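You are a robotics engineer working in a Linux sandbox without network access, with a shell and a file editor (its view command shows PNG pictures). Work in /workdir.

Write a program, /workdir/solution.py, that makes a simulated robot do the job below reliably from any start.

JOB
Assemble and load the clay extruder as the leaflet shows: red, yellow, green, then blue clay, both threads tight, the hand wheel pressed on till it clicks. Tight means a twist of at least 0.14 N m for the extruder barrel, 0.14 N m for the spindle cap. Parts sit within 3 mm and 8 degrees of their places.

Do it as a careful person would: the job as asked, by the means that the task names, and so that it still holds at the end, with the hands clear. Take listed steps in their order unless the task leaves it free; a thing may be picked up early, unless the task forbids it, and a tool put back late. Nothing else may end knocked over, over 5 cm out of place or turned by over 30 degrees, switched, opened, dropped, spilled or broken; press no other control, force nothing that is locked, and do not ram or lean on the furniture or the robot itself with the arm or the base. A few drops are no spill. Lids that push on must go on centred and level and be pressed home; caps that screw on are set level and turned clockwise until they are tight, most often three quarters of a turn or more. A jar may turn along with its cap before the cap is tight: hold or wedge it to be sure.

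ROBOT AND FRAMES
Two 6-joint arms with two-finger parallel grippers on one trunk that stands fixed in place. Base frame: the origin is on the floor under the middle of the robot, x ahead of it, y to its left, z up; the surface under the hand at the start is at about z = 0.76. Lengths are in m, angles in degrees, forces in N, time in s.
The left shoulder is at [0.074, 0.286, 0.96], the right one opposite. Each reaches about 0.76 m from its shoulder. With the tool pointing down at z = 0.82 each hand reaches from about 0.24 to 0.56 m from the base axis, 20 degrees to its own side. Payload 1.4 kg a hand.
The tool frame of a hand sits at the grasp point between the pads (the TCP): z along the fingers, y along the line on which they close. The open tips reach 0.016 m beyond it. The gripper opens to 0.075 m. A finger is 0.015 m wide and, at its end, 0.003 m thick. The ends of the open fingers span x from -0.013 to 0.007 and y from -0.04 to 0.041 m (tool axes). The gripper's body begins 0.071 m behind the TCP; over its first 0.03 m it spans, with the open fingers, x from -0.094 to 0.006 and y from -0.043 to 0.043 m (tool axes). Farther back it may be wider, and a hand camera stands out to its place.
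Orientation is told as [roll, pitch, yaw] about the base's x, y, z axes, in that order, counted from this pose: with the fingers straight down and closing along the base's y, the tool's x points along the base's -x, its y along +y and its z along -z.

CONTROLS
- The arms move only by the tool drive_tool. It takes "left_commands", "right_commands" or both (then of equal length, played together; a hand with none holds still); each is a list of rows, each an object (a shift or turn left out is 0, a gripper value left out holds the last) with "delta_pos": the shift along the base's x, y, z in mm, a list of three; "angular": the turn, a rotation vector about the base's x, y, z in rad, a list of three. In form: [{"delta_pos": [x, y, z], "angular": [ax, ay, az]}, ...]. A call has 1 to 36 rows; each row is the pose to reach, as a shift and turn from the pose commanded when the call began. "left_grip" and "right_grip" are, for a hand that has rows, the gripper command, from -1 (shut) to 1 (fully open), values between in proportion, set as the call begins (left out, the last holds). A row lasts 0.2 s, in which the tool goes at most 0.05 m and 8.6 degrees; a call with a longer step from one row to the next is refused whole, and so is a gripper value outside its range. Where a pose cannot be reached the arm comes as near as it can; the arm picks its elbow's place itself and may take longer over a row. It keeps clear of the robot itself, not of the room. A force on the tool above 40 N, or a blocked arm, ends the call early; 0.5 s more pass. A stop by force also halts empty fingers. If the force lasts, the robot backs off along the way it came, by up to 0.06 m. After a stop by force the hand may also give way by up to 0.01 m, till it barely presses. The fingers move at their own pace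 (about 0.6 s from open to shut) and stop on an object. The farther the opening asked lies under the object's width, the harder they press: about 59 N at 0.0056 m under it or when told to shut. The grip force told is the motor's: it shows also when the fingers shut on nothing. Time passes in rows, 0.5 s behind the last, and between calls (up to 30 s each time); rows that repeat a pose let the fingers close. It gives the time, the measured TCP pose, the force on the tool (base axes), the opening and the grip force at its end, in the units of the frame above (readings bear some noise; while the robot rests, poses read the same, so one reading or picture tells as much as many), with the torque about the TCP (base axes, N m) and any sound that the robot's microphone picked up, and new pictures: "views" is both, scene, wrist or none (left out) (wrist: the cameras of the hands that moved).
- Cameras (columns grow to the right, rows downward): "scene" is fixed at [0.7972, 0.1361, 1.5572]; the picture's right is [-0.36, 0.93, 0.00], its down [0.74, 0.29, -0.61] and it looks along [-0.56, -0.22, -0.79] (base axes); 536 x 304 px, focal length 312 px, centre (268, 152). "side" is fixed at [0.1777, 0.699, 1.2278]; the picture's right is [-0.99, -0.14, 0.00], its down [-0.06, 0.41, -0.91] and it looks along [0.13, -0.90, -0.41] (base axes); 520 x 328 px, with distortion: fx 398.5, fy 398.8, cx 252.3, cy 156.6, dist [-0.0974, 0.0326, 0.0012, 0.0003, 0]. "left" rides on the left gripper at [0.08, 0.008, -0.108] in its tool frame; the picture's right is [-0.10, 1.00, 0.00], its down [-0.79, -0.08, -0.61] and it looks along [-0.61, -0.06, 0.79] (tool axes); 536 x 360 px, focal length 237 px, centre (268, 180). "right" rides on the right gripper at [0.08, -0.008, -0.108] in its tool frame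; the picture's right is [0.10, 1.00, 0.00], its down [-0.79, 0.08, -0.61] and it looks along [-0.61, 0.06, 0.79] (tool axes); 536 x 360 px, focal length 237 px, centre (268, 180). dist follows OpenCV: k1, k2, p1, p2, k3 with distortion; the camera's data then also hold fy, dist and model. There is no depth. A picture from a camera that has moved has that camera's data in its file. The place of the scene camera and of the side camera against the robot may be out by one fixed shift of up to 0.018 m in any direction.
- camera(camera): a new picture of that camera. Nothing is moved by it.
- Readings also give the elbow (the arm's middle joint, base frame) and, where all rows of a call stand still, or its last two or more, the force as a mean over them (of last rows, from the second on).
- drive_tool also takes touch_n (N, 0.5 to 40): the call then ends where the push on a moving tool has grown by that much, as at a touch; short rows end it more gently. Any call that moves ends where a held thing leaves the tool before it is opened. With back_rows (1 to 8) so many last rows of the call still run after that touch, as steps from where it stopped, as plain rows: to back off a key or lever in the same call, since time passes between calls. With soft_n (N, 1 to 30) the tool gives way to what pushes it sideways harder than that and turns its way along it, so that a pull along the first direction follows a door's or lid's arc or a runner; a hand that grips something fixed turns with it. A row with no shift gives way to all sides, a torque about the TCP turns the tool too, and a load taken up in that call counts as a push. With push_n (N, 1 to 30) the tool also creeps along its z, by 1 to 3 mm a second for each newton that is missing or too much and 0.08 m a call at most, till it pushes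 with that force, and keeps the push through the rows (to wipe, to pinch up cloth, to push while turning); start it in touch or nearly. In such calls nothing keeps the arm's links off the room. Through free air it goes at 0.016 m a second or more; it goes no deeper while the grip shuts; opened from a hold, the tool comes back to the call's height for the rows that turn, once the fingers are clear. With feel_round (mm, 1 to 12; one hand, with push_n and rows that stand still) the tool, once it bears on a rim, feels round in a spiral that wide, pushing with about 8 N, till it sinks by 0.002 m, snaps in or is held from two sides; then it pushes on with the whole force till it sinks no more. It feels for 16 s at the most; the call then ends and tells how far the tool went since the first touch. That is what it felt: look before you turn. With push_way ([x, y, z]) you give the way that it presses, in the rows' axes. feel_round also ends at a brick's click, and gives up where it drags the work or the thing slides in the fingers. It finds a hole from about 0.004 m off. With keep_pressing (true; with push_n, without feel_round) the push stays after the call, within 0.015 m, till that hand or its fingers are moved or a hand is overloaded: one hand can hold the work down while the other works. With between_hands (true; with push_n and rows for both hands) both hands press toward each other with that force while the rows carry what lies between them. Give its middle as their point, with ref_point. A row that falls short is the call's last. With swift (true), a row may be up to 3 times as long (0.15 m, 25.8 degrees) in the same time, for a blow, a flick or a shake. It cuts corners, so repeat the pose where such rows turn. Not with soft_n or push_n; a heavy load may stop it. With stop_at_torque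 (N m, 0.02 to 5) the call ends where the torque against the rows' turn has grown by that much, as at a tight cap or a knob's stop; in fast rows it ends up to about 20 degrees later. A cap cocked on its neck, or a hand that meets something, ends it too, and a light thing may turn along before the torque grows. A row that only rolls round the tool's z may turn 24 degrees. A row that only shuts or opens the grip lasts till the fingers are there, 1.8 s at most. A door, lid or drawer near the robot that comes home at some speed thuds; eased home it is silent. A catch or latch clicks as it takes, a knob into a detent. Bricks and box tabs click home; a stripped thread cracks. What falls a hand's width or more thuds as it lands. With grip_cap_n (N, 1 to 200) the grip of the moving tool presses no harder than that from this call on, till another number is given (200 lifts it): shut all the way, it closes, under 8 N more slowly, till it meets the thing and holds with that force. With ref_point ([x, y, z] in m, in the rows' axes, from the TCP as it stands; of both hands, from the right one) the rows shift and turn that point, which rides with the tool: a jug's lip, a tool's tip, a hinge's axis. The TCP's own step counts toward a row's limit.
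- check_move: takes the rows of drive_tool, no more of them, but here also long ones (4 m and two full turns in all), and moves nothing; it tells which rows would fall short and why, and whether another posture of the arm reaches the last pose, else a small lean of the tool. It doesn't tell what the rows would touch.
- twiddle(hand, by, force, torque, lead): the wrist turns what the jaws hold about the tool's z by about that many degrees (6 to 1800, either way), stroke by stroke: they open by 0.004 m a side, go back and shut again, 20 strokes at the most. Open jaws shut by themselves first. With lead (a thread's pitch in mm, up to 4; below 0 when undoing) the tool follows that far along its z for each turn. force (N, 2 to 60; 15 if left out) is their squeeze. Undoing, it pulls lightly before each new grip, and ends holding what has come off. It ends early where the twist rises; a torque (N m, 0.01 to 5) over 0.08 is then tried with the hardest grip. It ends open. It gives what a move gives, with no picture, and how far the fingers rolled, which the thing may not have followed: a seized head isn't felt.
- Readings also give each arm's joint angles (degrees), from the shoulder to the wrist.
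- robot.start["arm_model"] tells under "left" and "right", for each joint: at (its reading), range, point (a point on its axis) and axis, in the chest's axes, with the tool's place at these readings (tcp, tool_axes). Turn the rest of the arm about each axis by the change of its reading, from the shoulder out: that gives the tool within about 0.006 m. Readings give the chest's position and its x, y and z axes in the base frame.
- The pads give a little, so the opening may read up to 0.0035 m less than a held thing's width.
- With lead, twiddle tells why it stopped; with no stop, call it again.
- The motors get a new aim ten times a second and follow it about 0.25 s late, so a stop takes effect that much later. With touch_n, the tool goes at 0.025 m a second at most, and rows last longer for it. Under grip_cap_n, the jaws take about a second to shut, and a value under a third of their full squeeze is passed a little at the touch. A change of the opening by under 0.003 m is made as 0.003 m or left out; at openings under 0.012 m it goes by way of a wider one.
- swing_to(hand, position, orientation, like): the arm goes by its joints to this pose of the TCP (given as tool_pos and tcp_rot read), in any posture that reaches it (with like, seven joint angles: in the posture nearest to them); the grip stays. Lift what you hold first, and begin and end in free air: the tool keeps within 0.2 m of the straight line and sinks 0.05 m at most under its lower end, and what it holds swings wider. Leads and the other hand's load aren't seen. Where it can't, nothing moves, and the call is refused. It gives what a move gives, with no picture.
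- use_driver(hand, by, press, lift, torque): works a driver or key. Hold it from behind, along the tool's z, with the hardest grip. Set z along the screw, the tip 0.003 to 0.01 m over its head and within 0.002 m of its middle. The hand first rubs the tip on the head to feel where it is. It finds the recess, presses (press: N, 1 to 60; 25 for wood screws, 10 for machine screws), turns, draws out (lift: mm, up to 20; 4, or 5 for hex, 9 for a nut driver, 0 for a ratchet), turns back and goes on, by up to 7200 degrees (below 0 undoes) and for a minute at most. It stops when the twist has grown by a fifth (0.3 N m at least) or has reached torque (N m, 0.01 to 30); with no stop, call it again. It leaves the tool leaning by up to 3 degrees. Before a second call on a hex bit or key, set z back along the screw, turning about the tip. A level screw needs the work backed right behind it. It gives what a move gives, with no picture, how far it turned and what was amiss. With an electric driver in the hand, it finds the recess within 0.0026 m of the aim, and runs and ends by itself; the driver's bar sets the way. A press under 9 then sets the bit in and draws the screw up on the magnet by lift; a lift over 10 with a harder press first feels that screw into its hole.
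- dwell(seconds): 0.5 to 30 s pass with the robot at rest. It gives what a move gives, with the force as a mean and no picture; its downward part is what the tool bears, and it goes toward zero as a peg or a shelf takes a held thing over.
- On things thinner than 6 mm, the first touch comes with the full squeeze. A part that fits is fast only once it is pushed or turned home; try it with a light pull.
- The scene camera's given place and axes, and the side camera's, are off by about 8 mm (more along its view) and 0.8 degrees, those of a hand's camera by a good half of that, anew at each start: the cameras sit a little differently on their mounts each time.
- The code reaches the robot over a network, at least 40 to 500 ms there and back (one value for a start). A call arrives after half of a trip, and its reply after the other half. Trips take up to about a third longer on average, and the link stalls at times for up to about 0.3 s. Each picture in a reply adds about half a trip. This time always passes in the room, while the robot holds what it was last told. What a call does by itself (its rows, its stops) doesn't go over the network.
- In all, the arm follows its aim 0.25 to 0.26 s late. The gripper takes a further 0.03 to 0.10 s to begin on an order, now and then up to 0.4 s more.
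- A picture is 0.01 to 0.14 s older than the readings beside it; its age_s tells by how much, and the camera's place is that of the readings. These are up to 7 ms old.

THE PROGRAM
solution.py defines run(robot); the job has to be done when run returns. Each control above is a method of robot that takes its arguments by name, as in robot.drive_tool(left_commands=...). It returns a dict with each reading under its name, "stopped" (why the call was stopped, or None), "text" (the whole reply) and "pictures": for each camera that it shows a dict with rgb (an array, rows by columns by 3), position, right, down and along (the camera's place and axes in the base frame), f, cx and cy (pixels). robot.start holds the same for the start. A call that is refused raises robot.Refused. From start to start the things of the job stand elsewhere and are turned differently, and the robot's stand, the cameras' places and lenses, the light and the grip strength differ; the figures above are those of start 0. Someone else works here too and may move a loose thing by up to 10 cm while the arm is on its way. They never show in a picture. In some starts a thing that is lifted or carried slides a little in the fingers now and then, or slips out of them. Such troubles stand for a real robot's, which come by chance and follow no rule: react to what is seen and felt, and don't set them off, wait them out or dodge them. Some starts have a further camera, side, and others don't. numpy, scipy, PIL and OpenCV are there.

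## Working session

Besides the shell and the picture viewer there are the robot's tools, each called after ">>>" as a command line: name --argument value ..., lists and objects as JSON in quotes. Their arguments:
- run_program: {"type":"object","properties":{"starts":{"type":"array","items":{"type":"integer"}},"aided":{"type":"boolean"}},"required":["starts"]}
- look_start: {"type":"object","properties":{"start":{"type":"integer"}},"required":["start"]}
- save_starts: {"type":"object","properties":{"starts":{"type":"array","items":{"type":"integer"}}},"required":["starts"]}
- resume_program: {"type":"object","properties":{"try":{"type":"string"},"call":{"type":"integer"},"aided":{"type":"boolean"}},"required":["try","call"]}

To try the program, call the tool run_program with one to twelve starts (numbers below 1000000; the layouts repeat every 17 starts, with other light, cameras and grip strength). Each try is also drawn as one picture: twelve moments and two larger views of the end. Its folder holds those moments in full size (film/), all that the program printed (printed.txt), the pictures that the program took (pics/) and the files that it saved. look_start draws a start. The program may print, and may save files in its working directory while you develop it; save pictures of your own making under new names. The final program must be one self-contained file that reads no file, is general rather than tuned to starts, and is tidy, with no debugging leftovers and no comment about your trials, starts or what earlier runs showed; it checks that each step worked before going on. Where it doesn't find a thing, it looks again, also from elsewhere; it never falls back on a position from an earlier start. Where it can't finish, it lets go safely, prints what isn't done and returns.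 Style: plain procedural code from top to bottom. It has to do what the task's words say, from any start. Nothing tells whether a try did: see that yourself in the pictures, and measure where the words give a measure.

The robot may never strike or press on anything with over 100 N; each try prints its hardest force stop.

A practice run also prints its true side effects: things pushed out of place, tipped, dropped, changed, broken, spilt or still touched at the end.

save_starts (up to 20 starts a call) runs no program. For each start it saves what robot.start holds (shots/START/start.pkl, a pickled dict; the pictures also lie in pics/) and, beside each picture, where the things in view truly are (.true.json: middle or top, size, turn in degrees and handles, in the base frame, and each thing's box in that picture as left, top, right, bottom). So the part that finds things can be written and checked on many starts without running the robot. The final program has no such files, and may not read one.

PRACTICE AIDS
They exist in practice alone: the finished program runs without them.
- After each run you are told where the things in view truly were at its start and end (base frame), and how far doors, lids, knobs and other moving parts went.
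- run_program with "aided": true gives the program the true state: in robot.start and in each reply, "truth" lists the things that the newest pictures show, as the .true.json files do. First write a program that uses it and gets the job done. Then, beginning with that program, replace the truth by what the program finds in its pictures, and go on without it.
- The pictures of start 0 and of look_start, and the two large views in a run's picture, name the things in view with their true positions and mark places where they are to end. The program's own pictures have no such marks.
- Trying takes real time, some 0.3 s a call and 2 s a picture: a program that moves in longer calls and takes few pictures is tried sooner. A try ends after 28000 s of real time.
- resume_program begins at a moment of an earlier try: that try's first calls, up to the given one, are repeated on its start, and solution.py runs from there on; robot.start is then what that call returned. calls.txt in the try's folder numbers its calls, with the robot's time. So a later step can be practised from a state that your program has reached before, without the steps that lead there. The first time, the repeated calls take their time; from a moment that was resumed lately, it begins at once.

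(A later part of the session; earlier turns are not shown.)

```bash
cd /workdir && wc -l src/*.py && cat src/a_base.py src/b_shapes.py
```

```text
  217 src/a_base.py
  231 src/b_shapes.py
  233 src/c_move.py
  208 src/d_see.py
   83 src/e_look.py
   85 src/e_survey.py
  108 src/e_t_find.py
  295 src/f_hold.py
   78 src/g_fit.py
 1538 total
"""Assemble and load the clay extruder with two soft arms and their hand cameras."""
from types import SimpleNamespace as Bag

import cv2
import numpy as np
from scipy.linalg import block_diag
from scipy.spatial import ConvexHull
from scipy.spatial.transform import Rotation

# ---------------------------------------------------------------- geometry

EX, EY, EZ = np.eye(3)
DEG = np.pi / 180
MM = 0.001


class Trouble(Exception):
    """A step did not work out."""


def norm(v):
    return np.linalg.norm(v, axis=-1)


def unit(v):
    return v / (np.linalg.norm(v, axis=-1, keepdims=True) + 1e-12)


def level(v):
    return v * np.array([1, 1, 0])


def heading(angle):
    return np.array([np.cos(angle), np.sin(angle), 0])


def bearing(v):
    return np.arctan2(v[..., 1], v[..., 0])


def wrapped(angle):
    return (angle + np.pi) % (2 * np.pi) - np.pi


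def angle_between(a, b):
    return np.arccos(np.clip((unit(a) * unit(b)).sum(-1), -1, 1))


def turn(vector):
    return Rotation.from_rotvec(vector).as_matrix()


def turn_vector(matrix):
    return Rotation.from_matrix(matrix).as_rotvec()


def least_turn(a, b):
    """The smallest rotation vector that takes direction a to direction b."""
    across = np.cross(a, b)
    return (unit(across) if norm(across) > 1e-9 else EX) * angle_between(a, b)


def pose(position=(0, 0, 0), rotation=np.eye(3)):
    matrix = np.tile(np.eye(4), np.broadcast_shapes(np.shape(position)[:-1], rotation.shape[:-2]) + (1, 1))
    matrix[..., :3, :3], matrix[..., :3, 3] = rotation, position
    return matrix


def along_axis(position, axis):
    return pose(position, turn(least_turn(EZ, axis)))


def inverse(matrix):
    return pose(-matrix[:3, :3].T @ matrix[:3, 3], matrix[:3, :3].T)


def apply(matrix, points):
    return np.asarray(points) @ matrix[:3, :3].T + matrix[:3, 3]


def shifted(matrix, shift):
    return pose(matrix[..., :3, 3] + shift, matrix[..., :3, :3])


def twisted(matrix, twist):
    """The pose shifted by twist[:3] and turned about its own origin by twist[3:]."""
    return pose(matrix[:3, 3] + twist[..., :3], turn(twist[..., 3:]) @ matrix[:3, :3])


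def twist_between(a, b):
    return np.r_[b[:3, 3] - a[:3, 3], turn_vector(b[:3, :3] @ a[:3, :3].T)]


def swung(matrix, pivot, vector):
    """The pose turned about a point."""
    rotation = turn(vector)
    return pose(pivot - rotation @ pivot, rotation) @ matrix


def carried_twist(axes, lever):
    """How a twist, told in these axes, shifts and turns the point at the end of the lever."""
    return np.block([[axes, np.cross(axes.T, lever).T], [np.zeros((3, 3)), axes]])


def hull(points):
    """A convex solid as the planes round it."""
    return np.unique(ConvexHull(points).equations.round(6), axis=0)


def box(x, y, z):
    return hull([(a * MM, b * MM, c * MM) for a in x for b in y for c in z])


def drum(radius, bottom, top):
    return hull([(heading(a) * radius + EZ * z) * MM for a in np.arange(16) * np.pi / 8 for z in (bottom, top)])


def distance_to(solids, points):
    return np.min([(points @ planes[:, :3].T + planes[:, 3]).max(-1) for planes in solids], 0)


def free_share(solids, eye, points, margin):
    """How much of the way from the eye to each point lies before the solids, grown by the margin."""
    shares = np.ones(len(points))
    for planes in solids:
        slope = (points - eye) @ planes[:, :3].T + 1e-12
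        crossing = (margin - planes[:, 3] - planes[:, :3] @ eye) / slope
        entry = np.where(slope < 0, crossing, 0).max(1)
        shares = np.where(entry < np.minimum(np.where(slope > 0, crossing, 1).min(1), shares), entry, shares)
    return shares


# ---------------------------------------------------------------- arms

HANDS = ("left", "right")
SIDE = {"left": 1, "right": -1}
DOWN = np.diag([-1.0, 1.0, -1.0])
LINKS = np.array([[0, 0, 0], [0.02, 0, 0], [0, 0, 0.264], [0.245, 0, 0.06], [0, 0, -0.074], [0, 0, 0]])
TOOL = pose((-0.044, 0, -0.1663), DOWN)
LINK_POSES = [pose(link) for link in LINKS] + [TOOL]
JOINT_AXES = (2, 1, 1, 1, 0, 2)
Q_LOW = np.array([-110, -80, -54, -173, -86, -116]) * DEG
Q_HIGH = np.array([110, 110, 83, -3, 86, 116]) * DEG
Q_SPARE = np.array([3, 3, 10, 5, 3, 3]) * DEG


def tool_rotation(yaw, lean):
    """Fingers that close level and lean from straight down toward the heading yaw."""
    return turn(np.multiply.outer(yaw, EZ)) @ turn(np.multiply.outer(lean, -EY)) @ DOWN


def read_pose(reading, hand):
    rotation = Rotation.from_euler("xyz", reading[hand + "_tcp_rot"], degrees=True).as_matrix()
    return pose(reading[hand + "_tool_pos"], rotation @ DOWN)


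def camera_pose(picture):
    u, _, v = np.linalg.svd(np.array([picture["right"], picture["down"], picture["along"]]).T)
    return pose(picture["position"], u @ v)


def frames(arm, q, true=True):
    """Poses of the six joints and the tool, truly or as read, for one set of joint angles or many."""
    q = np.asarray(q) + (arm.flaws[-6:] if true else 0)
    chain, matrix = [], pose(arm.base)
    for j, link in enumerate(arm.links if true else LINK_POSES):
        matrix = matrix @ link
        if j < 6:
            a, b = (JOINT_AXES[j] + 1) % 3, (JOINT_AXES[j] + 2) % 3
            joint = np.tile(np.eye(4), q.shape[:-1] + (1, 1))
            joint[..., a, a] = joint[..., b, b] = np.cos(q[..., j])
            joint[..., b, a] = np.sin(q[..., j])
            joint[..., a, b] = -joint[..., b, a]
            matrix = matrix @ joint
        chain.append(matrix)
    return chain


def tool_pose(arm, q=None):
    return frames(arm, arm.q if q is None else q)[6]


def jacobian(arm, point, q=None):
    """Shift of a point on the hand, and the hand's turn, for each joint's turn."""
    return np.array([np.r_[np.cross(frame[:3, axis], point - frame[:3, 3]), frame[:3, axis]]
                     for frame, axis in zip(frames(arm, arm.q if q is None else q), JOINT_AXES)]).T


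def ideal_joints(arm, target):
    """Joint angles of the flawless arm for tool poses; beyond its reach the elbow is straight."""
    wrist = target @ inverse(TOOL)
    m, w = wrist[..., :3, :3], wrist[..., :3, 3] - arm.base
    swing = bearing(w)
    c, s = np.cos(swing)[..., None], np.sin(swing)[..., None]
    ahead, aside = c * m[..., 0, :] + s * m[..., 1, :], c * m[..., 1, :] - s * m[..., 0, :]
    pitch = np.arctan2(ahead[..., 2], m[..., 2, 2])
    x = norm(w[..., :2]) - LINKS[1, 0] - LINKS[4, 2] * np.sin(pitch)
    z = w[..., 2] - LINKS[4, 2] * np.cos(pitch)
    upper, fore = LINKS[2, 2], norm(LINKS[3])
    bend = np.arccos(np.clip((x * x + z * z - upper ** 2 - fore ** 2) / (2 * upper * fore), -1, 1))
    shoulder = np.arctan2(x, z) - np.arctan2(fore * np.sin(bend), upper + fore * np.cos(bend))
    elbow = bend - np.arctan2(LINKS[3, 0], LINKS[3, 2])
    return np.stack([swing, shoulder, elbow, pitch - shoulder - elbow,
                     -np.arcsin(np.clip(aside[..., 2], -1, 1)), np.arctan2(aside[..., 0], aside[..., 1])], -1)


def slack(q):
    """How far the joints are from their nearest limit."""
    return np.minimum(q - Q_LOW, Q_HIGH - q).min(-1)


def joints_for(arm, target):
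    """Joint readings that bring the true tool to each target, and their slack (below 0: out of reach)."""
    q = ideal_joints(arm, target)
    for _ in range(5):
        q = ideal_joints(arm, target @ np.linalg.inv(tool_pose(arm, q)) @ frames(arm, q, False)[6])
    return q, np.where(norm((tool_pose(arm, q) - target)[..., :3, 3]) < MM, slack(q), -1)
# ---------------------------------------------------------------- shapes

BOARD_TOP, TABLE_TOP = 0.769, 0.760
BOARD_HALF, MAT_HALF = (0.150, 0.300), (0.1456, 0.296)
STAND_ON_BOARD = np.array([0.05, 0, 0])
BRIDGE_TOP, BOSS_TOP = 0.046, 0.060


def turned_shape(outlines, drums, rims, heart=0):
    """A round part, in mm about its middle: outlines of (radius, height, 1 for a mark), opaque drums,
    the rims on which it can rest, and the height at which it shows its colour."""
    outlines = [np.array([(point + (0,))[:3] for point in outline]) * [MM, MM, 1] for outline in outlines]
    corners = np.vstack(outlines)
    heights = np.linspace(corners[:, 1].min(), corners[:, 1].max(), 2 + int(np.ptp(corners[:, 1]) / 0.012))
    heights = (heights[1:] + heights[:-1]) / 2
    radii = [max([r for r, bottom, top in drums if bottom - 5 < z / MM < top + 5], default=14) for z in heights]
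    return Bag(outlines=outlines, solids=[drum(*d) for d in drums], half=corners[:, 1].max(), radius=corners[:, 0].max(),
               balls=np.c_[heights[:, None] * EZ, np.array(radii) * MM], rims=np.array(rims) * MM, heart=heart * MM)


def plug_shape(radius, half, bevel, marks=()):
    outline = [(0, -half), (radius - bevel, -half), (radius, bevel - half), (radius, half - bevel),
               (radius - bevel, half), (0, half)]
    return turned_shape([outline] + list(marks), [(radius, bevel - half, half - bevel), (radius - bevel, -half, half)],
                        [(radius, -half), (radius, half)])


PELLET = plug_shape(9.3, 8.9, 1.2)
DIE = plug_shape(10.6, 5.5, 1.0, [[(4, 5.5), (3.5, 5.5, 1), (3, 5.5)], [(3, -5.5), (3.5, -5.5, 1), (4, -5.5)]])
PISTON = plug_shape(9.6, 7, 1.2, [[(9.8, -2), (9.8, -1.4, 1), (9.8, 1.4, 1), (9.8, 2)]])
BARREL = turned_shape([[(19, -54), (21.4, -54, 1), (22, -53.4), (22, -39.9, 1), (19, -39.9)],
                       [(13, 33.8), (14.1, 33.8, 1), (14.1, 41, 1), (13, 41)],
                       [(14, -30), (14, 33)], [(13.8, 47), (13.8, 53.5), (11, 53.5)]], [(22, -54, -39.9), (14.1, 33.8, 41)],
                      [(22, -54), (22, -40)] + [(14, z) for z in range(-26, 55, 16)], -47)
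CAP = turned_shape([[(14.4, -30), (14.4, -35.8, 1), (18.8, -35.8), (19.8, -34.8, 1), (19.7, -19.3), (18.6, -18.1), (4.5, -18.2),
                     (4.5, 23.8), (3.8, 23.8), (3.8, 35), (3, 35.8), (0, 35.8)]], [(19.8, -34.7, -19.3), (18.8, -35.8, -18.2), (4.4, -18, 36)],
                   [(19.8, -35.8), (19.8, -18.5), (4.5, 0), (4.5, 12), (4.5, 24), (3.8, 35.8)], -27)
WHEEL = turned_shape([[(0, -13), (12, -13), (12.5, -12.5), (12.5, 0), (20, 0), (21.5, 1.8), (21.5, 10.5), (19.8, 12.2), (0, 12.2)]],
                     [(12.5, -13, 0), (21.5, 1.8, 10.5), (19.8, 0, 12.2)], [(12.5, -13), (21.5, 1), (21.5, 12.2)], 6)
STAND = Bag(solids=[box((-50, 50), (-60, 60), (0, 11.5)), box((-24.5, 24.5), (-45.6, 45.6), (0, 46)), drum(15, 46, 60)])
MAT = Bag(solids=[])

FINGER_EDGES = np.array([[(6.2, 2.8, 13.9), (6.2, 7.4, -12.1)], [(6.5, 8.3, -15.1), (6.4, 22.0, -47.5)],
                         [(-5.2, -0.3, 14.5), (-44.5, 1.8, -29.2)], [(5.6, 1.0, 15.0), (5.7, 2.0, 15.1)]]) * MM
FINGER_PIECES = np.array([[(x, y, z) for xs, ys, z in cuts for x in xs for y in ys] for cuts in (
    [((6, -4.5), (0, 2.5), 15.3), ((6.3, -30), (0.5, 7.6), -13)],
    [((6.3, -30), (0.5, 7.6), -13), ((6.5, -80), (3.5, 30), -66)])]) * MM
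FINGER = [hull(piece) for piece in FINGER_PIECES]
PALM = [box((-94, 7), (-46, 46), (-110, -62)), box((-80, -8), (-36, 36), (-200, -110))]
FINGER_BALLS = np.array([[2.5, 1.5, 13, 3], [-2, 1.5, 12.5, 3.5], [1, 2, 4, 5], [-9, 2, 3, 5], [-1, 3, -10, 7],
                         [-19, 3, -11, 7], [-4, 6, -28, 10], [-31, 5, -29, 10], [-8, 13, -50, 14], [-48, 12, -52, 15],
                         [-8, 14, -68, 15], [-72, 12, -70, 16]]) * MM
PALM_BALLS = np.array([[x, y, -90, 24] for x in (-16, -44, -72) for y in (-24, 24)]
                      + [[x, y, -77, 10] for x in (0, -88) for y in (-37, 0, 37)]
                      + [[-44, 0, -125, 38], [-44, 0, -170, 46], [83, 0, -112, 20], [52, 0, -125, 10],
                         [22, 0, -130, 12]]) * MM


def line_edge(a, b, count):
    """Rows of (point, direction) along a straight edge."""
    a, b = np.array(a, float), np.array(b, float)
    return np.c_[np.linspace(a, b, count + 2)[1:-1], np.tile(unit(b - a), (count, 1))]


def square_edge(x, y, z, count):
    corners = [(-x, -y, z), (-x, y, z), (x, y, z), (x, -y, z), (-x, -y, z)]
    return np.vstack([line_edge(a, b, count) for a, b in zip(corners, corners[1:])])


def ring_edge(radius, z):
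    angles = np.linspace(0, 2 * np.pi, 8 + int(radius * 2600), endpoint=False)
    c, s = np.cos(angles), np.sin(angles)
    return np.c_[radius * c, radius * s, z + 0 * c, -s, c, 0 * c]


def facing(eye, edges):
    """Which edges of a level outline round the z axis lie on the eye's side."""
    outward = np.cross(edges[:, 3:], EZ)
    return (outward * edges[:, :3]).sum(1) * (outward * (eye - edges[:, :3])).sum(1) > 0


def stand_edges(eye):
    foot, plate = square_edge(0.0492, 0.0592, 0.0006, 24), square_edge(0.0493, 0.0594, 0.0109, 24)
    rim = ring_edge(0.0147, 0.0595)
    return np.vstack([foot[facing(eye, foot)], plate[~facing(eye, plate)], square_edge(0.0241, 0.045, 0.0457, 20),
                      rim[~facing(eye, rim)], ring_edge(0.0113, 0.0595)])


def turned_edges(outline, eye):
    """The silhouette of an outline turned about the z axis, and the marks on it that face the eye."""
    points, edges = outline[:, :2], [np.zeros((0, 6))]
    normals = np.diff(points, axis=0)[:, ::-1] * [1, -1]
    for (radius, z), mark, before, after in zip(points[1:], outline[1:, 2], normals, normals[1:]):
        ring = ring_edge(radius, z)
        sight = np.c_[ring[:, :2] @ eye[:2] / radius - radius, eye[2] - ring[:, 2]]
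        if mark:
            edges.append(ring[(sight @ before > 0) | (sight @ after > 0)])
        elif before[0] * after[1] > before[1] * after[0]:
            edges.append(ring[(sight @ before > 0) != (sight @ after > 0)])
    for (radius, bottom), (other, top) in zip(points, points[1:]):
        if abs(radius - other) < 1e-4 and top - bottom > 3.5 * MM and norm(eye[:2]) > radius:
            for side in (-1, 1):
                foot = radius * heading(bearing(eye) + side * np.arccos(radius / norm(eye[:2])))
                edges.append(line_edge(foot + EZ * bottom, foot + EZ * top, int(((top - bottom) / MM) ** 0.75)))
    return np.vstack(edges)


def finger_edges(opening):
    edges = np.vstack([line_edge(a + EY * opening / 2, b + EY * opening / 2, count)
                       for (a, b), count in zip(FINGER_EDGES, (14, 16, 18, 3))])
    return np.vstack([edges, edges * [1, -1, 1, 1, -1, 1]])


def hand_solids(opening):
    finger = [planes - np.outer(planes[:, 1] * opening / 2, [0, 0, 0, 1]) for planes in FINGER]
    return finger + [planes * [1, -1, 1, 1] for planes in finger] + PALM


def placed(matrix, edges):
    return np.c_[apply(matrix, edges[:, :3]), edges[:, 3:] @ matrix[:3, :3].T]


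# ---------------------------------------------------------------- what is known, and how well

JOINT_PLAY = np.array([0.2, 0.2, 0.2, 0.25, 0.2, 0.2]) * DEG


def new_slots(job, spreads):
    """Room in the one covariance that ties together the arms' flaws and the places of all things."""
    job.cov = block_diag(job.cov, np.diag(np.square(spreads)))
    return slice(len(job.cov) - len(spreads), len(job.cov))


def new_thing(job, name, shape, matrix, parent=None, spreads=np.zeros(6)):
    thing = Bag(name=name, shape=shape, pose=matrix, parent=parent, slots=new_slots(job, spreads), state="lost")
    job.things.append(thing)
    return thing


def new_arm(job, start, hand):
    """An arm's flaws are a small twist in each joint and in the tool, and each joint's passing play."""
    points = np.array(start["arm_model"][hand]["point"]) + start["chest position"]
    spreads = np.tile([1.5 * MM] * 3 + [0.5 * DEG] * 3, (8, 1))
    spreads[0] = [10 * MM] * 3 + [1.2 * DEG] * 3
    spreads[range(6), 3 + np.array(JOINT_AXES)] = np.array([1.5, 1.5, 2, 3, 3, 3]) * DEG
    spreads[7] = JOINT_PLAY
    arm = Bag(name=hand, shape=None, base=np.r_[points[0, :2], points[1, 2]], flaws=np.zeros(48), links=LINK_POSES,
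              slots=new_slots(job, spreads.ravel()), held=None, opening=start[hand + "_gripper_width"],
              mount=inverse(read_pose(start, hand)) @ camera_pose(start["pictures"][hand]),
              drag=FRICTION.copy(), sag=np.zeros(6), kick=1.25 * FRICTION)
    arm.camera = new_thing(job, hand + " camera", None, arm.mount, arm, [4 * MM] * 3 + [0.4 * DEG] * 3)
    arm.q = arm.aim = ideal_joints(arm, read_pose(start, hand))
    return arm


def is_arm(thing):
    return thing.name in HANDS


def world_pose(thing):
    if thing is None:
        return np.eye(4)
    return tool_pose(thing) if is_arm(thing) else world_pose(thing.parent) @ thing.pose


def place_of(thing):
    return world_pose(thing)[:3, 3]


def axis_of(thing):
    return world_pose(thing)[:3, 2]


def sensitivity(job, thing, point):
    """How a point on the thing shifts and turns with each of the unknowns."""
    rows = np.zeros((6, len(job.cov)))
    if thing is not None and is_arm(thing):
        chain = frames(thing, thing.q)
        before = [a[:3, :3] @ link[:3, :3] for a, link in zip([np.eye(4)] + chain, thing.links)]
        rows[:, thing.slots] = np.hstack([carried_twist(axes, point - frame[:3, 3]) for axes, frame in zip(before, chain)]
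                                         + [jacobian(thing, point)])
    elif thing is not None:
        rows = sensitivity(job, thing.parent, point)
        rows[:, thing.slots] = carried_twist(world_pose(thing.parent)[:3, :3], point - place_of(thing))
    return rows


def correct(job, change):
    for thing in job.things:
        thing.pose = twisted(thing.pose, change[thing.slots])
    for arm in job.arms:
        arm.flaws = arm.flaws + change[arm.slots]
        arm.links = [link @ twisted(np.eye(4), twist) for link, twist in zip(LINK_POSES, arm.flaws.reshape(8, 6))]


def doubt(job, thing, shift, tilt=0.0, axes=np.eye(3), pivot=None):
    """Allow that the thing has shifted, and turned about the pivot, by about so much along these axes of the room."""
    back = world_pose(thing.parent)[:3, :3].T
    lever = np.zeros(3) if pivot is None else back @ (place_of(thing) - pivot)
    root = carried_twist(back @ axes, lever) * np.r_[np.broadcast_to(shift, 3), np.broadcast_to(tilt, 3)]
    job.cov[thing.slots, thing.slots] += root @ root.T


def put(job, thing, state, parent, matrix, shift, tilt, axes=np.eye(3)):
    """Start afresh from this pose of the thing in the room."""
    thing.state, thing.parent, thing.pose = state, parent, inverse(world_pose(parent)) @ matrix
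    job.cov[thing.slots] = job.cov[:, thing.slots] = 0
    doubt(job, thing, shift, tilt, axes)


def note_joints(job, arm, q, least=0.0):
    """Take over new joint readings; the farther the arm has moved, the less is known of its play."""
    keep = np.exp(-(norm(q - arm.q) + least) / (15 * DEG))
    play = slice(arm.slots.stop - 6, arm.slots.stop)
    arm.q, arm.flaws = q, np.r_[arm.flaws[:-6], keep * arm.flaws[-6:]]
    job.cov[play] *= keep
    job.cov[:, play] *= keep
    job.cov[play, play] += np.diag(JOINT_PLAY ** 2) * (1 - keep ** 2)


def other_arm(job, arm):
    return job.arms[1 if arm is job.arms[0] else 0]


def among(thing, others):
    return any(thing is other for other in others)


def present(job, skip=()):
    """The things with a body whose places are known."""
    return [thing for thing in job.things if thing.state != "lost" and thing.shape.solids and not among(thing, skip)]
```

```bash
cd /workdir && cat src/c_move.py src/d_see.py
```

```text
# ---------------------------------------------------------------- keeping clear

SHELF = [box((-150, 168), (-480, 480), (820, 895))]
BOARD = [box((-150, 150), (-300, 300), (-20, 0))]
BODY_BALLS = len(PALM_BALLS) + 5


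def hand_balls(opening, held=None):
    """Balls (x, y, z, radius) in the tool frame that cover the palm, the fingers and what they hold."""
    finger = FINGER_BALLS + [0, opening / 2, 0, 0]
    balls = [PALM_BALLS, finger, finger * [1, -1, 1, 1]]
    if held is not None:
        balls.append(np.c_[apply(held.pose, held.shape.balls[:, :3]), held.shape.balls[:, 3]])
    return np.vstack(balls)


def arm_balls(arm, q, balls=None):
    """Centres and radii of the balls round the forearm and the hand, for many sets of joint angles."""
    balls = hand_balls(arm.opening, arm.held) if balls is None else balls
    chain = frames(arm, np.atleast_2d(q))
    hand = balls[:, :3] @ chain[6][:, :3, :3].transpose(0, 2, 1) + chain[6][:, None, :3, 3]
    elbow, wrist = chain[2][:, None, :3, 3], chain[3][:, None, :3, 3]
    forearm = elbow + (wrist - elbow) * np.linspace(0, 1, 5)[:, None]
    return np.concatenate([forearm, hand], 1), np.r_[np.full(5, 0.05), balls[:, 3]]


def height_over_floor(job, points):
    return np.minimum(distance_to(BOARD, apply(inverse(job.board.pose), points)), points[..., 2] - TABLE_TOP)


def distance_to_thing(thing, points):
    local = apply(inverse(world_pose(thing)), points)
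    gaps = norm(local) - 0.09
    close = gaps < 0.08
    gaps[close] = distance_to(thing.shape.solids, local[close])
    return gaps


def clearance(job, arm, q, balls=None, near=(), skip=(), floor=0.0):
    """The arm's least gap to all else. Its fingers and load may touch what is near, and nothing minds what is skipped."""
    centres, radii = arm_balls(arm, q, balls)
    on_board = apply(inverse(job.board.pose), centres)
    leaflet = (0.165 - on_board[..., 0]) * 0.85 + on_board[..., 2] * 0.53 + np.maximum(abs(on_board[..., 1]) - 0.33, 0)
    gaps = np.minimum(distance_to(SHELF, centres), leaflet)
    for thing in [job.board] + present(job, (arm.held, *skip)):
        gap = height_over_floor(job, centres) - floor if thing is job.board else distance_to_thing(thing, centres)
        if among(thing, near):
            gap[:, BODY_BALLS:] = 1
        gaps = np.minimum(gaps, gap)
    other = other_arm(job, arm)
    if not among(other, skip):
        theirs, sizes = arm_balls(other, other.q)
        squares = (centres ** 2).sum(-1)[..., None] + (theirs[0] ** 2).sum(-1) - 2 * centres @ theirs[0].T
        gaps = np.minimum(gaps, (np.sqrt(np.maximum(squares, 0)) - sizes).min(-1) - 0.01)
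    return (gaps - radii).min(1)


def joint_line(a, b, step=2 * DEG):
    return np.linspace(a, b, 2 + int(abs(b - a).max() / step))


def tool_line(arm, target):
    """Joint readings along a straight move of the true tool from where it is."""
    twist = twist_between(tool_pose(arm), target)
    shares = np.linspace(0, 1, 2 + int(max(norm(twist[:3]) / 0.008, norm(twist[3:]) / (4 * DEG))))
    path, room = joints_for(arm, twisted(tool_pose(arm), shares[:, None] * twist))
    if room[-1] < -DEG or room.min() < -4 * DEG:
        raise Trouble("out of the %s arm's reach" % arm.name)
    return path


def find_way(job, arm, goal):
    """Stops of a clear way through joint space: straight if it can be, else over one or two others."""
    room = 0.025

    def gaps(q):
        return clearance(job, arm, q, floor=0.025)

    def clear(a, b):
        path = joint_line(a, b, 3 * DEG)
        places = tool_pose(arm, path)[:, :3, 3]
        need = np.min([gap + 0.25 * norm(places - end) for gap, end in ends], 0).clip(max=room)
        return np.all(gaps(path) >= need)

    def cost(*stops):
        return sum(norm((b - a) * [3, 3, 2, 1.2, 1, 0.7]) for a, b in zip(stops, stops[1:]))

    ends = [(gaps(q)[0] - 2 * MM, tool_pose(arm, q)[:3, 3]) for q in (arm.q, goal)]
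    if clear(arm.q, goal):
        return [goal]
    mix, spread = job.random.random((600, 1)), job.random.uniform(3, 35, (600, 1)) * DEG
    stops = arm.q + (goal - arm.q) * mix + job.random.normal(size=(600, 6)) * spread
    stops = stops[slack(stops) > 5 * DEG]
    firsts, lasts = [], []
    for stop in sorted(stops[gaps(stops) > room], key=lambda q: cost(arm.q, q, goal)):
        out, home = clear(arm.q, stop), clear(stop, goal)
        if out and home:
            return [stop, goal]
        firsts += [stop] * int(out)
        lasts += [stop] * int(home)
    for a, b in sorted(((a, b) for a in firsts[:20] for b in lasts[:20]), key=lambda s: cost(arm.q, *s, goal)):
        if clear(a, b):
            return [a, b, goal]
    return None


# ---------------------------------------------------------------- moving

FRICTION = np.array([0.4, 1.8, 1.2, 1.35, 1.05, 1.05]) * DEG
STIFFNESS = np.array([80, 80, 80, 10, 10, 10])
JOINT_PACE = np.array([0.3, 0.3, 0.35, 0.24, 0.24, 0.24])
OPEN = 0.075


def take_reading(job, reading):
    job.reading = reading
    for arm in job.arms:
        note_joints(job, arm, ideal_joints(arm, read_pose(reading, arm.name)))
        arm.opening = reading[arm.name + "_gripper_width"]
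    return reading


def drive(job, arm, aims, opening=None, **options):
    """Send the motors through these joint aims, a row each, or more rows where a step is too long."""
    joints = [arm.aim]
    for aim in np.clip(aims, Q_LOW - Q_SPARE, Q_HIGH + Q_SPARE):
        for count in range(1, 40):
            steps = np.linspace(joints[-1], aim, count + 1)
            tools = frames(arm, steps, False)[6]
            turns = turn_vector(tools[1:, :3, :3] @ tools[:-1, :3, :3].transpose(0, 2, 1))
            if norm(np.diff(tools[:, :3, 3], axis=0)).max() < 0.048 and norm(turns).max() < 8.3 * DEG:
                break
        joints += list(steps[1:])
    if opening is not None:
        options[arm.name + "_grip"] = float(np.clip(2 * opening / OPEN - 1, -1, 1))
    tools = frames(arm, np.array(joints), False)[6]
    for first in range(0, len(tools) - 1, 36):
        twists = [twist_between(tools[first], tool) for tool in tools[first + 1:first + 37]]
        rows = [{"delta_pos": (twist[:3] / MM).tolist(), "angular": twist[3:].tolist()} for twist in twists]
        reading = take_reading(job, job.robot.drive_tool(**{arm.name + "_commands": rows}, **options))
        arm.aim = arm.q + arm.sag if reading["stopped"] else joints[first + len(rows)]
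        if reading["stopped"]:
            break
    return reading


def paced(arm, path, speed):
    """The path cut into rows of about speed (m a row) that start and end gently."""
    tools = tool_pose(arm, path)
    turns = turn_vector(tools[1:, :3, :3] @ tools[:-1, :3, :3].transpose(0, 2, 1))
    steps = np.maximum(norm(np.diff(tools[:, :3, 3], axis=0)), 0.3 * norm(turns))
    marks = np.r_[0, np.cumsum(np.maximum(steps, (abs(np.diff(path, axis=0)) * JOINT_PACE).max(1)) + 1e-9)]
    shares = np.ones(int(np.ceil(marks[-1] / speed + 0.7)))
    shares[[0, -1]] = 0.6, 0.35
    wanted = np.r_[0, np.cumsum(shares)] / shares.sum() * marks[-1]
    return np.array([np.interp(wanted, marks, column) for column in path.T]).T


def last_directions(rows):
    """For each row, the way in which each joint has last been turning."""
    ways = [np.zeros(6)]
    for step in np.diff(rows, axis=0):
        ways.append(np.where(abs(step) > 0.03 * DEG, np.sign(step), ways[-1]))
    return np.array(ways[1:])


def follow(job, arm, path, speed, free=True, **options):
    """Follow a path, leading each joint by its friction, and rest at its end. Free moves teach friction and sag."""
    rows = paced(arm, np.vstack([arm.q, path[1:]]), speed)
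    ways = last_directions(rows)
    aims = rows[1:] + arm.sag + ways * arm.drag
    reading = drive(job, arm, [*aims, aims[-1], aims[-1], rows[-1] + arm.sag], **options)
    if free and not reading["stopped"]:
        miss = np.clip(rows[-1] - arm.q, -1.5 * DEG, 1.5 * DEG) * (abs(rows[-1] - rows[0]) > DEG)
        arm.sag = arm.sag + 0.5 * miss
        arm.drag = np.clip(arm.drag + 0.2 * ways[-1] * miss, 0.5 * FRICTION, 1.8 * FRICTION)
    return reading


def bearing_down(arm, q, point, force):
    """How far the aims must lie past these joint angles to press down at this point of the hand."""
    torques = -force * jacobian(arm, apply(tool_pose(arm, q), point), q)[2]
    return torques / STIFFNESS


def rest_joints(arm):
    return np.array([5 * SIDE[arm.name], -4, 14, -20, 0, 0]) * DEG


def travel(job, arm, goal, **options):
    """Go to these joint angles round whatever is in the way; the other arm makes room if it has to."""
    other = other_arm(job, arm)
    crowded = clearance(job, arm, goal)[0] < min(0.02, clearance(job, arm, goal, skip=[other])[0] - MM)
    stops = None if crowded else find_way(job, arm, goal)
    if stops is None and abs(other.q - rest_joints(other)).max() > 8 * DEG:
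        go_by(job, other, find_way(job, other, rest_joints(other)))
        stops = find_way(job, arm, goal)
    go_by(job, arm, stops, **options)


def go_by(job, arm, stops, **options):
    if stops is None:
        raise Trouble("no clear way for the %s arm" % arm.name)
    path = np.vstack([joint_line(a, b) for a, b in zip([arm.q] + stops, stops)])
    reading = follow(job, arm, path, 0.04 if arm.held is None else 0.035, **options)
    if reading["stopped"] or norm(place_of(arm) - tool_pose(arm, stops[-1])[:3, 3]) > 0.035:
        raise Trouble("the %s arm did not get where it was sent (%s)" % (arm.name, reading["stopped"]))


def slide(job, arm, target, speed=0.012, **options):
    """Move the true tool straight to the target."""
    return follow(job, arm, tool_line(arm, target), speed, **options)


def set_grip(job, arm, opening, force=200, rows=1):
    """Open or shut the fingers while the joints rest."""
    return drive(job, arm, [arm.q + arm.sag] * rows, opening, grip_cap_n=force)


def nudge(job, arm, point, shift, way=EZ):
    """Shift a point on the hand a little, across the given way, by a short pulse of the lightest joints that serve."""
    across = (np.eye(3) - np.outer(way, EZ) / way[2])[:2]
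    motion = jacobian(arm, point)[:3]
    outward = unit(level(point - arm.base))[:2] @ across @ motion
    joints = [0, 3 if abs(outward[3]) > 0.1 else 2, 4]
    rows = np.vstack([across @ motion[:, joints], 0.08 * motion[2:, joints], np.diag([0.2, 0.015, 0.015])])
    steps = np.zeros(6)
    steps[joints] = np.linalg.lstsq(rows, np.r_[across @ shift, np.zeros(4)], rcond=None)[0]
    steps = np.clip(steps, -1.2 * DEG, 1.2 * DEG) * (abs(steps) > 0.06 * DEG)
    before, centre = arm.q, arm.q + arm.sag
    drive(job, arm, [centre + np.sign(steps) * arm.kick + 2.2 * steps, centre + steps])
    short = np.sign(steps) * (steps - (arm.q - before))
    arm.kick = np.clip(arm.kick + np.clip(1.2 * short, -0.5 * DEG, 0.5 * DEG), 0.5 * FRICTION, 3 * FRICTION)
# ---------------------------------------------------------------- pictures

TO_FEATURES = np.array([[0.3, 0.55, 0.15], [2.0, -2.0, 0], [0, -2.0, 2.0]], np.float32)
CHANNELS = {"mat": (0.15, 1, 1), "red": (0.3, 1, 1), "yellow": (0.3, 1, 1), "green": (0.3, 1, 1), "blue": (0.3, 1, 1),
            "die": (0.5, 1, 1)}
PIXEL_NOISE, PIXEL_BIAS = 1.0, np.array([0.2, 0.2, 0.6])
NEAR, FAR = (4, 3, 2, 2), (9, 7, 5, 4, 3, 2, 2)


def new_view(job, arm, picture):
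    """A hand camera's picture as brightness and two colour differences, with the camera's likely pose."""
    note_joints(job, arm, ideal_joints(arm, camera_pose(picture) @ inverse(arm.mount)), 0.3 * DEG)
    rgb = np.asarray(picture["rgb"], np.float32)
    view = Bag(arm=arm, rgb=rgb, image=cv2.GaussianBlur(rgb, (0, 0), 0.6) @ TO_FEATURES.T, f=picture["f"],
               centre=np.array([picture["cx"], picture["cy"]]), camera=world_pose(arm.camera))
    mask = np.zeros(rgb.shape[:2], np.uint8)
    fingers = FINGER_PIECES + EY * arm.opening / 2
    palm = [(x, y, z) for x in (-0.094, 0.007) for y in (-0.05, 0.05) for z in (-0.062, -0.09)]
    for corners in [*fingers, *(fingers * [1, -1, 1]), palm]:
        pixels = project(view, corners, arm.camera.pose)
        cv2.fillConvexPoly(mask, cv2.convexHull(np.round(pixels).astype(np.int32)), 1)
    view.free = cv2.dilate(mask, np.ones((7, 7), np.uint8)) == 0
    return view


def take_view(job, arm):
    return new_view(job, arm, job.robot.camera(camera=arm.name)["pictures"][arm.name])


def project(view, points, camera=None):
    local = apply(inverse(view.camera if camera is None else camera), points)
    return local[..., :2] / np.maximum(local[..., 2:], 1e-3) * view.f + view.centre


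def ray(view, pixels):
    pixels = (np.asarray(pixels, float) - view.centre) / view.f
    return unit(np.concatenate([pixels, np.ones(pixels.shape[:-1] + (1,))], -1) @ view.camera[:3, :3].T)


def on_level(view, pixels, z):
    rays = ray(view, pixels)
    return view.camera[:3, 3] + rays * (z - view.camera[2, 3]) / np.minimum(rays[..., 2:], -1e-3)


def in_frame(view, pixels, border=4):
    return ((pixels > border) & (pixels < np.array(view.free.shape[::-1]) - border - 1)).all(-1)


def sight_share(job, eye, points, skip=(), margin=1.5 * MM):
    """How much of the way from the eye to each point is not barred by the robot and the known things."""
    shares = free_share(SHELF, eye, points, margin)
    for thing in present(job, skip) + [arm for arm in job.arms if not among(arm, skip)]:
        back = inverse(world_pose(thing))
        solids = hand_solids(thing.opening) if is_arm(thing) else thing.shape.solids
        shares = np.minimum(shares, free_share(solids, apply(back, eye), apply(back, points), margin))
    return shares


def hidden(job, eye, points, skip=(), margin=1.5 * MM):
    return sight_share(job, eye, points, skip, margin) < 1


def shape_edges(thing, matrix, eye):
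    """The edges that the thing would show to the eye if it stood alone at this pose."""
    eye = apply(inverse(matrix), eye)
    if is_arm(thing):
        return placed(matrix, finger_edges(thing.opening))
    if thing.shape is MAT:
        return placed(matrix, square_edge(*MAT_HALF, 0, 70))
    edges = stand_edges(eye) if thing.shape is STAND else np.vstack([turned_edges(o, eye) for o in thing.shape.outlines])
    return placed(matrix, edges[free_share(thing.shape.solids, eye, edges[:, :3], -0.6 * MM) == 1])


def edge_pixels(view, edges, camera):
    """Where edges lie in the picture, and their normals there."""
    pixels = project(view, edges[:, :3], camera)
    tangents = unit(project(view, edges[:, :3] + 1e-4 * edges[:, 3:], camera) - pixels)
    return pixels, tangents[:, ::-1] * [1, -1]


def find_edges(view, pixels, normals, reach, channels):
    """For each pixel, how far along its normal the likeliest edge lies, and how strong that is."""
    if not len(pixels):
        return np.zeros(0), np.zeros(0)
    steps = np.arange(-reach - 1, reach + 1.1, 0.5)
    profile = 0
    for aside in (-1, 0, 1):
        grid = (pixels + aside * normals[:, ::-1] * [1, -1])[:, None] + steps[:, None] * normals[:, None]
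        profile = profile + cv2.remap(view.image, grid.astype(np.float32), None, cv2.INTER_LINEAR,
                                      borderMode=cv2.BORDER_REPLICATE) / 3
    slope = norm((profile[:, 2:] - profile[:, :-2]) * channels)
    peaks = (slope[:, 1:-1] >= slope[:, :-2]) & (slope[:, 1:-1] > slope[:, 2:])
    merit = peaks * np.sqrt(slope[:, 1:-1]) * np.exp(-0.5 * (steps[2:-2] / (0.7 * reach)) ** 2)
    best, rows = merit.argmax(1) + 1, np.arange(len(pixels))
    a, b, c = slope[rows, best - 1], slope[rows, best], slope[rows, best + 1]
    offsets = steps[best + 1] + 0.5 * np.clip(0.5 * (a - c) / np.minimum(a - 2 * b + c, -1e-6), -1, 1)
    return offsets, b * (merit.max(1) > 0)


def seen_edges(job, view, thing, matrix, camera):
    edges = shape_edges(thing, matrix, camera[:3, 3])
    edges = edges[in_frame(view, project(view, edges[:, :3], camera))]
    hand, back = [view.arm, view.arm.held], world_pose(thing) @ inverse(matrix)
    covered = hidden(job, apply(back, camera[:3, 3]), apply(back, edges[:, :3]), [thing] + hand)
    others = [one for one in job.things + job.arms if one is thing or not among(one, hand)]
    return edges[~covered & ~hidden(job, view.camera[:3, 3], apply(view.camera @ inverse(camera), edges[:, :3]), others)]


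def match_edges(view, edges, camera, reach, channels):
    """Match edges to the picture. A shift d of point i moves it pull[i] @ d pixels toward its match;
    all matches may share a small bias in place and size."""
    pixels, normals = edge_pixels(view, edges, camera)
    depth = (edges[:, :3] - camera[:3, 3]) @ camera[:3, 2]
    offsets, strength = find_edges(view, pixels, normals, reach, channels)
    pull = np.c_[normals * view.f, -(normals * (pixels - view.centre)).sum(1)] / depth[:, None] @ camera[:3, :3].T
    weights = np.clip((strength - 1.5) / 6, 0, 1)
    hits = (weights * np.exp(-0.5 * (offsets / 0.8) ** 2)).sum()
    spread = pixels - pixels.sum(0) / max(len(pixels), 1)
    swell = (normals * spread).sum(1) / np.sqrt((spread ** 2).sum() / max(len(pixels), 1) + 1)
    return Bag(points=edges[:, :3], pull=pull, offsets=offsets, weights=weights, hits=hits, support=hits / (len(edges) + 3),
               bias=np.c_[normals, swell] * PIXEL_BIAS)


def new_fit(job, view, things):
    """The poses of the camera and the things, and the ways in which they may be off, each scaled to 1."""
    bodies = [view.arm.camera] + list(things)
    poses = [world_pose(body) for body in bodies]
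    rows = np.vstack([sensitivity(job, body, matrix[:3, 3]) for body, matrix in zip(bodies, poses)])
    root = np.linalg.cholesky(rows @ job.cov @ rows.T + np.eye(len(rows)) * 1e-10)
    return Bag(things=things, start=poses, root=root, gain=np.linalg.solve(root, rows @ job.cov).T)


def refine(job, view, fit, reaches, guess=None):
    """Move the camera and the things, as far as their doubt allows, till their edges meet the picture's."""
    guess = np.zeros(len(fit.root)) if guess is None else guess
    for reach in (*reaches, None):
        camera, *poses = [twisted(m, twist) for m, twist in zip(fit.start, (fit.root @ guess).reshape(-1, 6))]
        matches = [match_edges(view, seen_edges(job, view, thing, matrix, camera), camera, reach or 2,
                               CHANNELS.get(thing.name, (1, 1, 1))) for thing, matrix in zip(fit.things, poses)]
        if reach is None:
            hits, count = sum(m.hits for m in matches), sum(len(m.points) for m in matches)
            return Bag(gain=fit.gain, guess=guess, cov=np.linalg.inv(information)[:len(guess), :len(guess)], camera=camera, poses=poses,
                       matches=matches, hits=hits, support=hits / (count + 3))
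        rows = np.vstack([np.c_[m.pull, np.cross(m.points - matrix[:3, 3], m.pull)] @ fit.root[6 * i + 6:6 * i + 12]
                          - np.c_[m.pull, np.cross(m.points - camera[:3, 3], m.pull)] @ fit.root[:6]
                          for i, (m, matrix) in enumerate(zip(matches, poses))])
        offsets, weights = np.concatenate([m.offsets for m in matches]), np.concatenate([m.weights for m in matches])
        rows = np.hstack([rows, block_diag(*[m.bias for m in matches])])
        step = np.zeros(rows.shape[1])
        for scale in np.geomspace(max(reach / 2, 0.5), max(reach / 5, 0.5), 5):
            trust = weights / (1 + ((offsets - rows @ step) / scale) ** 2) ** 1.5 / PIXEL_NOISE ** 2
            information = rows.T @ (rows * trust[:, None]) + np.eye(len(step))
            step = np.linalg.solve(information, rows.T @ (trust * offsets) - np.r_[guess, np.zeros(3 * len(matches))])
        guess = guess + step[:len(guess)]


def accept(job, view, fit):
    correct(job, fit.gain @ fit.guess)
    job.cov = job.cov - fit.gain @ (np.eye(len(fit.cov)) - fit.cov) @ fit.gain.T
    view.camera = world_pose(view.arm.camera)


def edge_maps(view, channels, free=True):
    """How much each pixel looks like an edge, for eight directions of the edge's normal."""
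    image = cv2.GaussianBlur(view.image * np.float32(channels), (0, 0), 0.6)
    across, down = (cv2.Sobel(image, cv2.CV_32F, *order, scale=1 / 8) for order in ((1, 0), (0, 1)))
    aa, ad, dd = (across * across).sum(-1), (across * down).sum(-1), (down * down).sum(-1)
    maps = []
    for angle in np.arange(8) * np.pi / 8:
        c, s = float(np.cos(angle)), float(np.sin(angle))
        along = np.sqrt(np.maximum(c * c * aa + 2 * c * s * ad + s * s * dd, 0))
        strength = np.maximum(along - np.sqrt(np.maximum(aa + dd - along * along, 0)) - 1, 0)
        maps.append(strength / (strength + 4) * (view.free | (not free)))
    return np.array(maps)


def softened(maps, blur):
    """Edge maps that draw from farther off, with clutter damped and a blank border."""
    maps = [cv2.GaussianBlur(layer, (0, 0), blur) - 0.8 * cv2.GaussianBlur(layer, (0, 0), 3 * blur) for layer in maps]
    return np.pad(maps, ((0, 0), (1, 1), (1, 1)))


def edge_merit(maps, pixels, normals):
    bins = np.round(bearing(normals) * 8 / np.pi).astype(int) % 8
    index = np.clip(np.round(pixels).astype(int) + 1, 0, np.array(maps.shape[:0:-1]) - 1)
    return maps[bins, index[..., 1], index[..., 0]].sum(-1)


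def search(job, view, fit, blurs):
    """Fit from far off: sift many guesses by their edges, then refine the best few."""
    camera, size = fit.start[0], len(fit.root)
    maps = [edge_maps(view, CHANNELS.get(thing.name, (1, 1, 1)), not is_arm(thing)) for thing in fit.things]
    edges = [shape_edges(thing, matrix, camera[:3, 3]) for thing, matrix in zip(fit.things, fit.start[1:])]
    edges = [rows[in_frame(view, project(view, rows[:, :3], camera), -40)] for rows in edges]
    edges = [rows[::1 + len(rows) // 90] for rows in edges]
    guesses = job.random.normal(size=(3000, size)) * 1.2
    for stage, blur in enumerate(blurs):
        twists, merit = (guesses @ fit.root.T).reshape(len(guesses), -1, 6), 0
        axes = turn(twists[:, 0, 3:]) @ camera[:3, :3]
        for i, (layers, rows, matrix) in enumerate(zip(maps, edges, fit.start[1:]), 1):
            points = (rows[:, :3] - matrix[:3, 3]) @ turn(-twists[:, i, 3:])
            local = (points + (matrix[:3, 3] + twists[:, i, :3] - camera[:3, 3] - twists[:, 0, :3])[:, None]) @ axes
            pixels = local[..., :2] / np.maximum(local[..., 2:], 1e-3) * view.f + view.centre
            merit = merit + edge_merit(softened(layers, blur), pixels, edge_pixels(view, rows, camera)[1])
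        best = guesses[np.argsort(-merit)[:50]]
        guesses = np.repeat(best, 30, 0) + job.random.normal(size=(1500, size)) * 0.35 * 0.67 ** stage
    fits = [refine(job, view, fit, FAR[2:] if blurs[0] > 4 else NEAR, guess) for guess in (*best[:16:4], None)]
    return max(fits, key=lambda one: one.support + 0.002 * (one.hits - 0.5 * one.guess @ one.guess))
```

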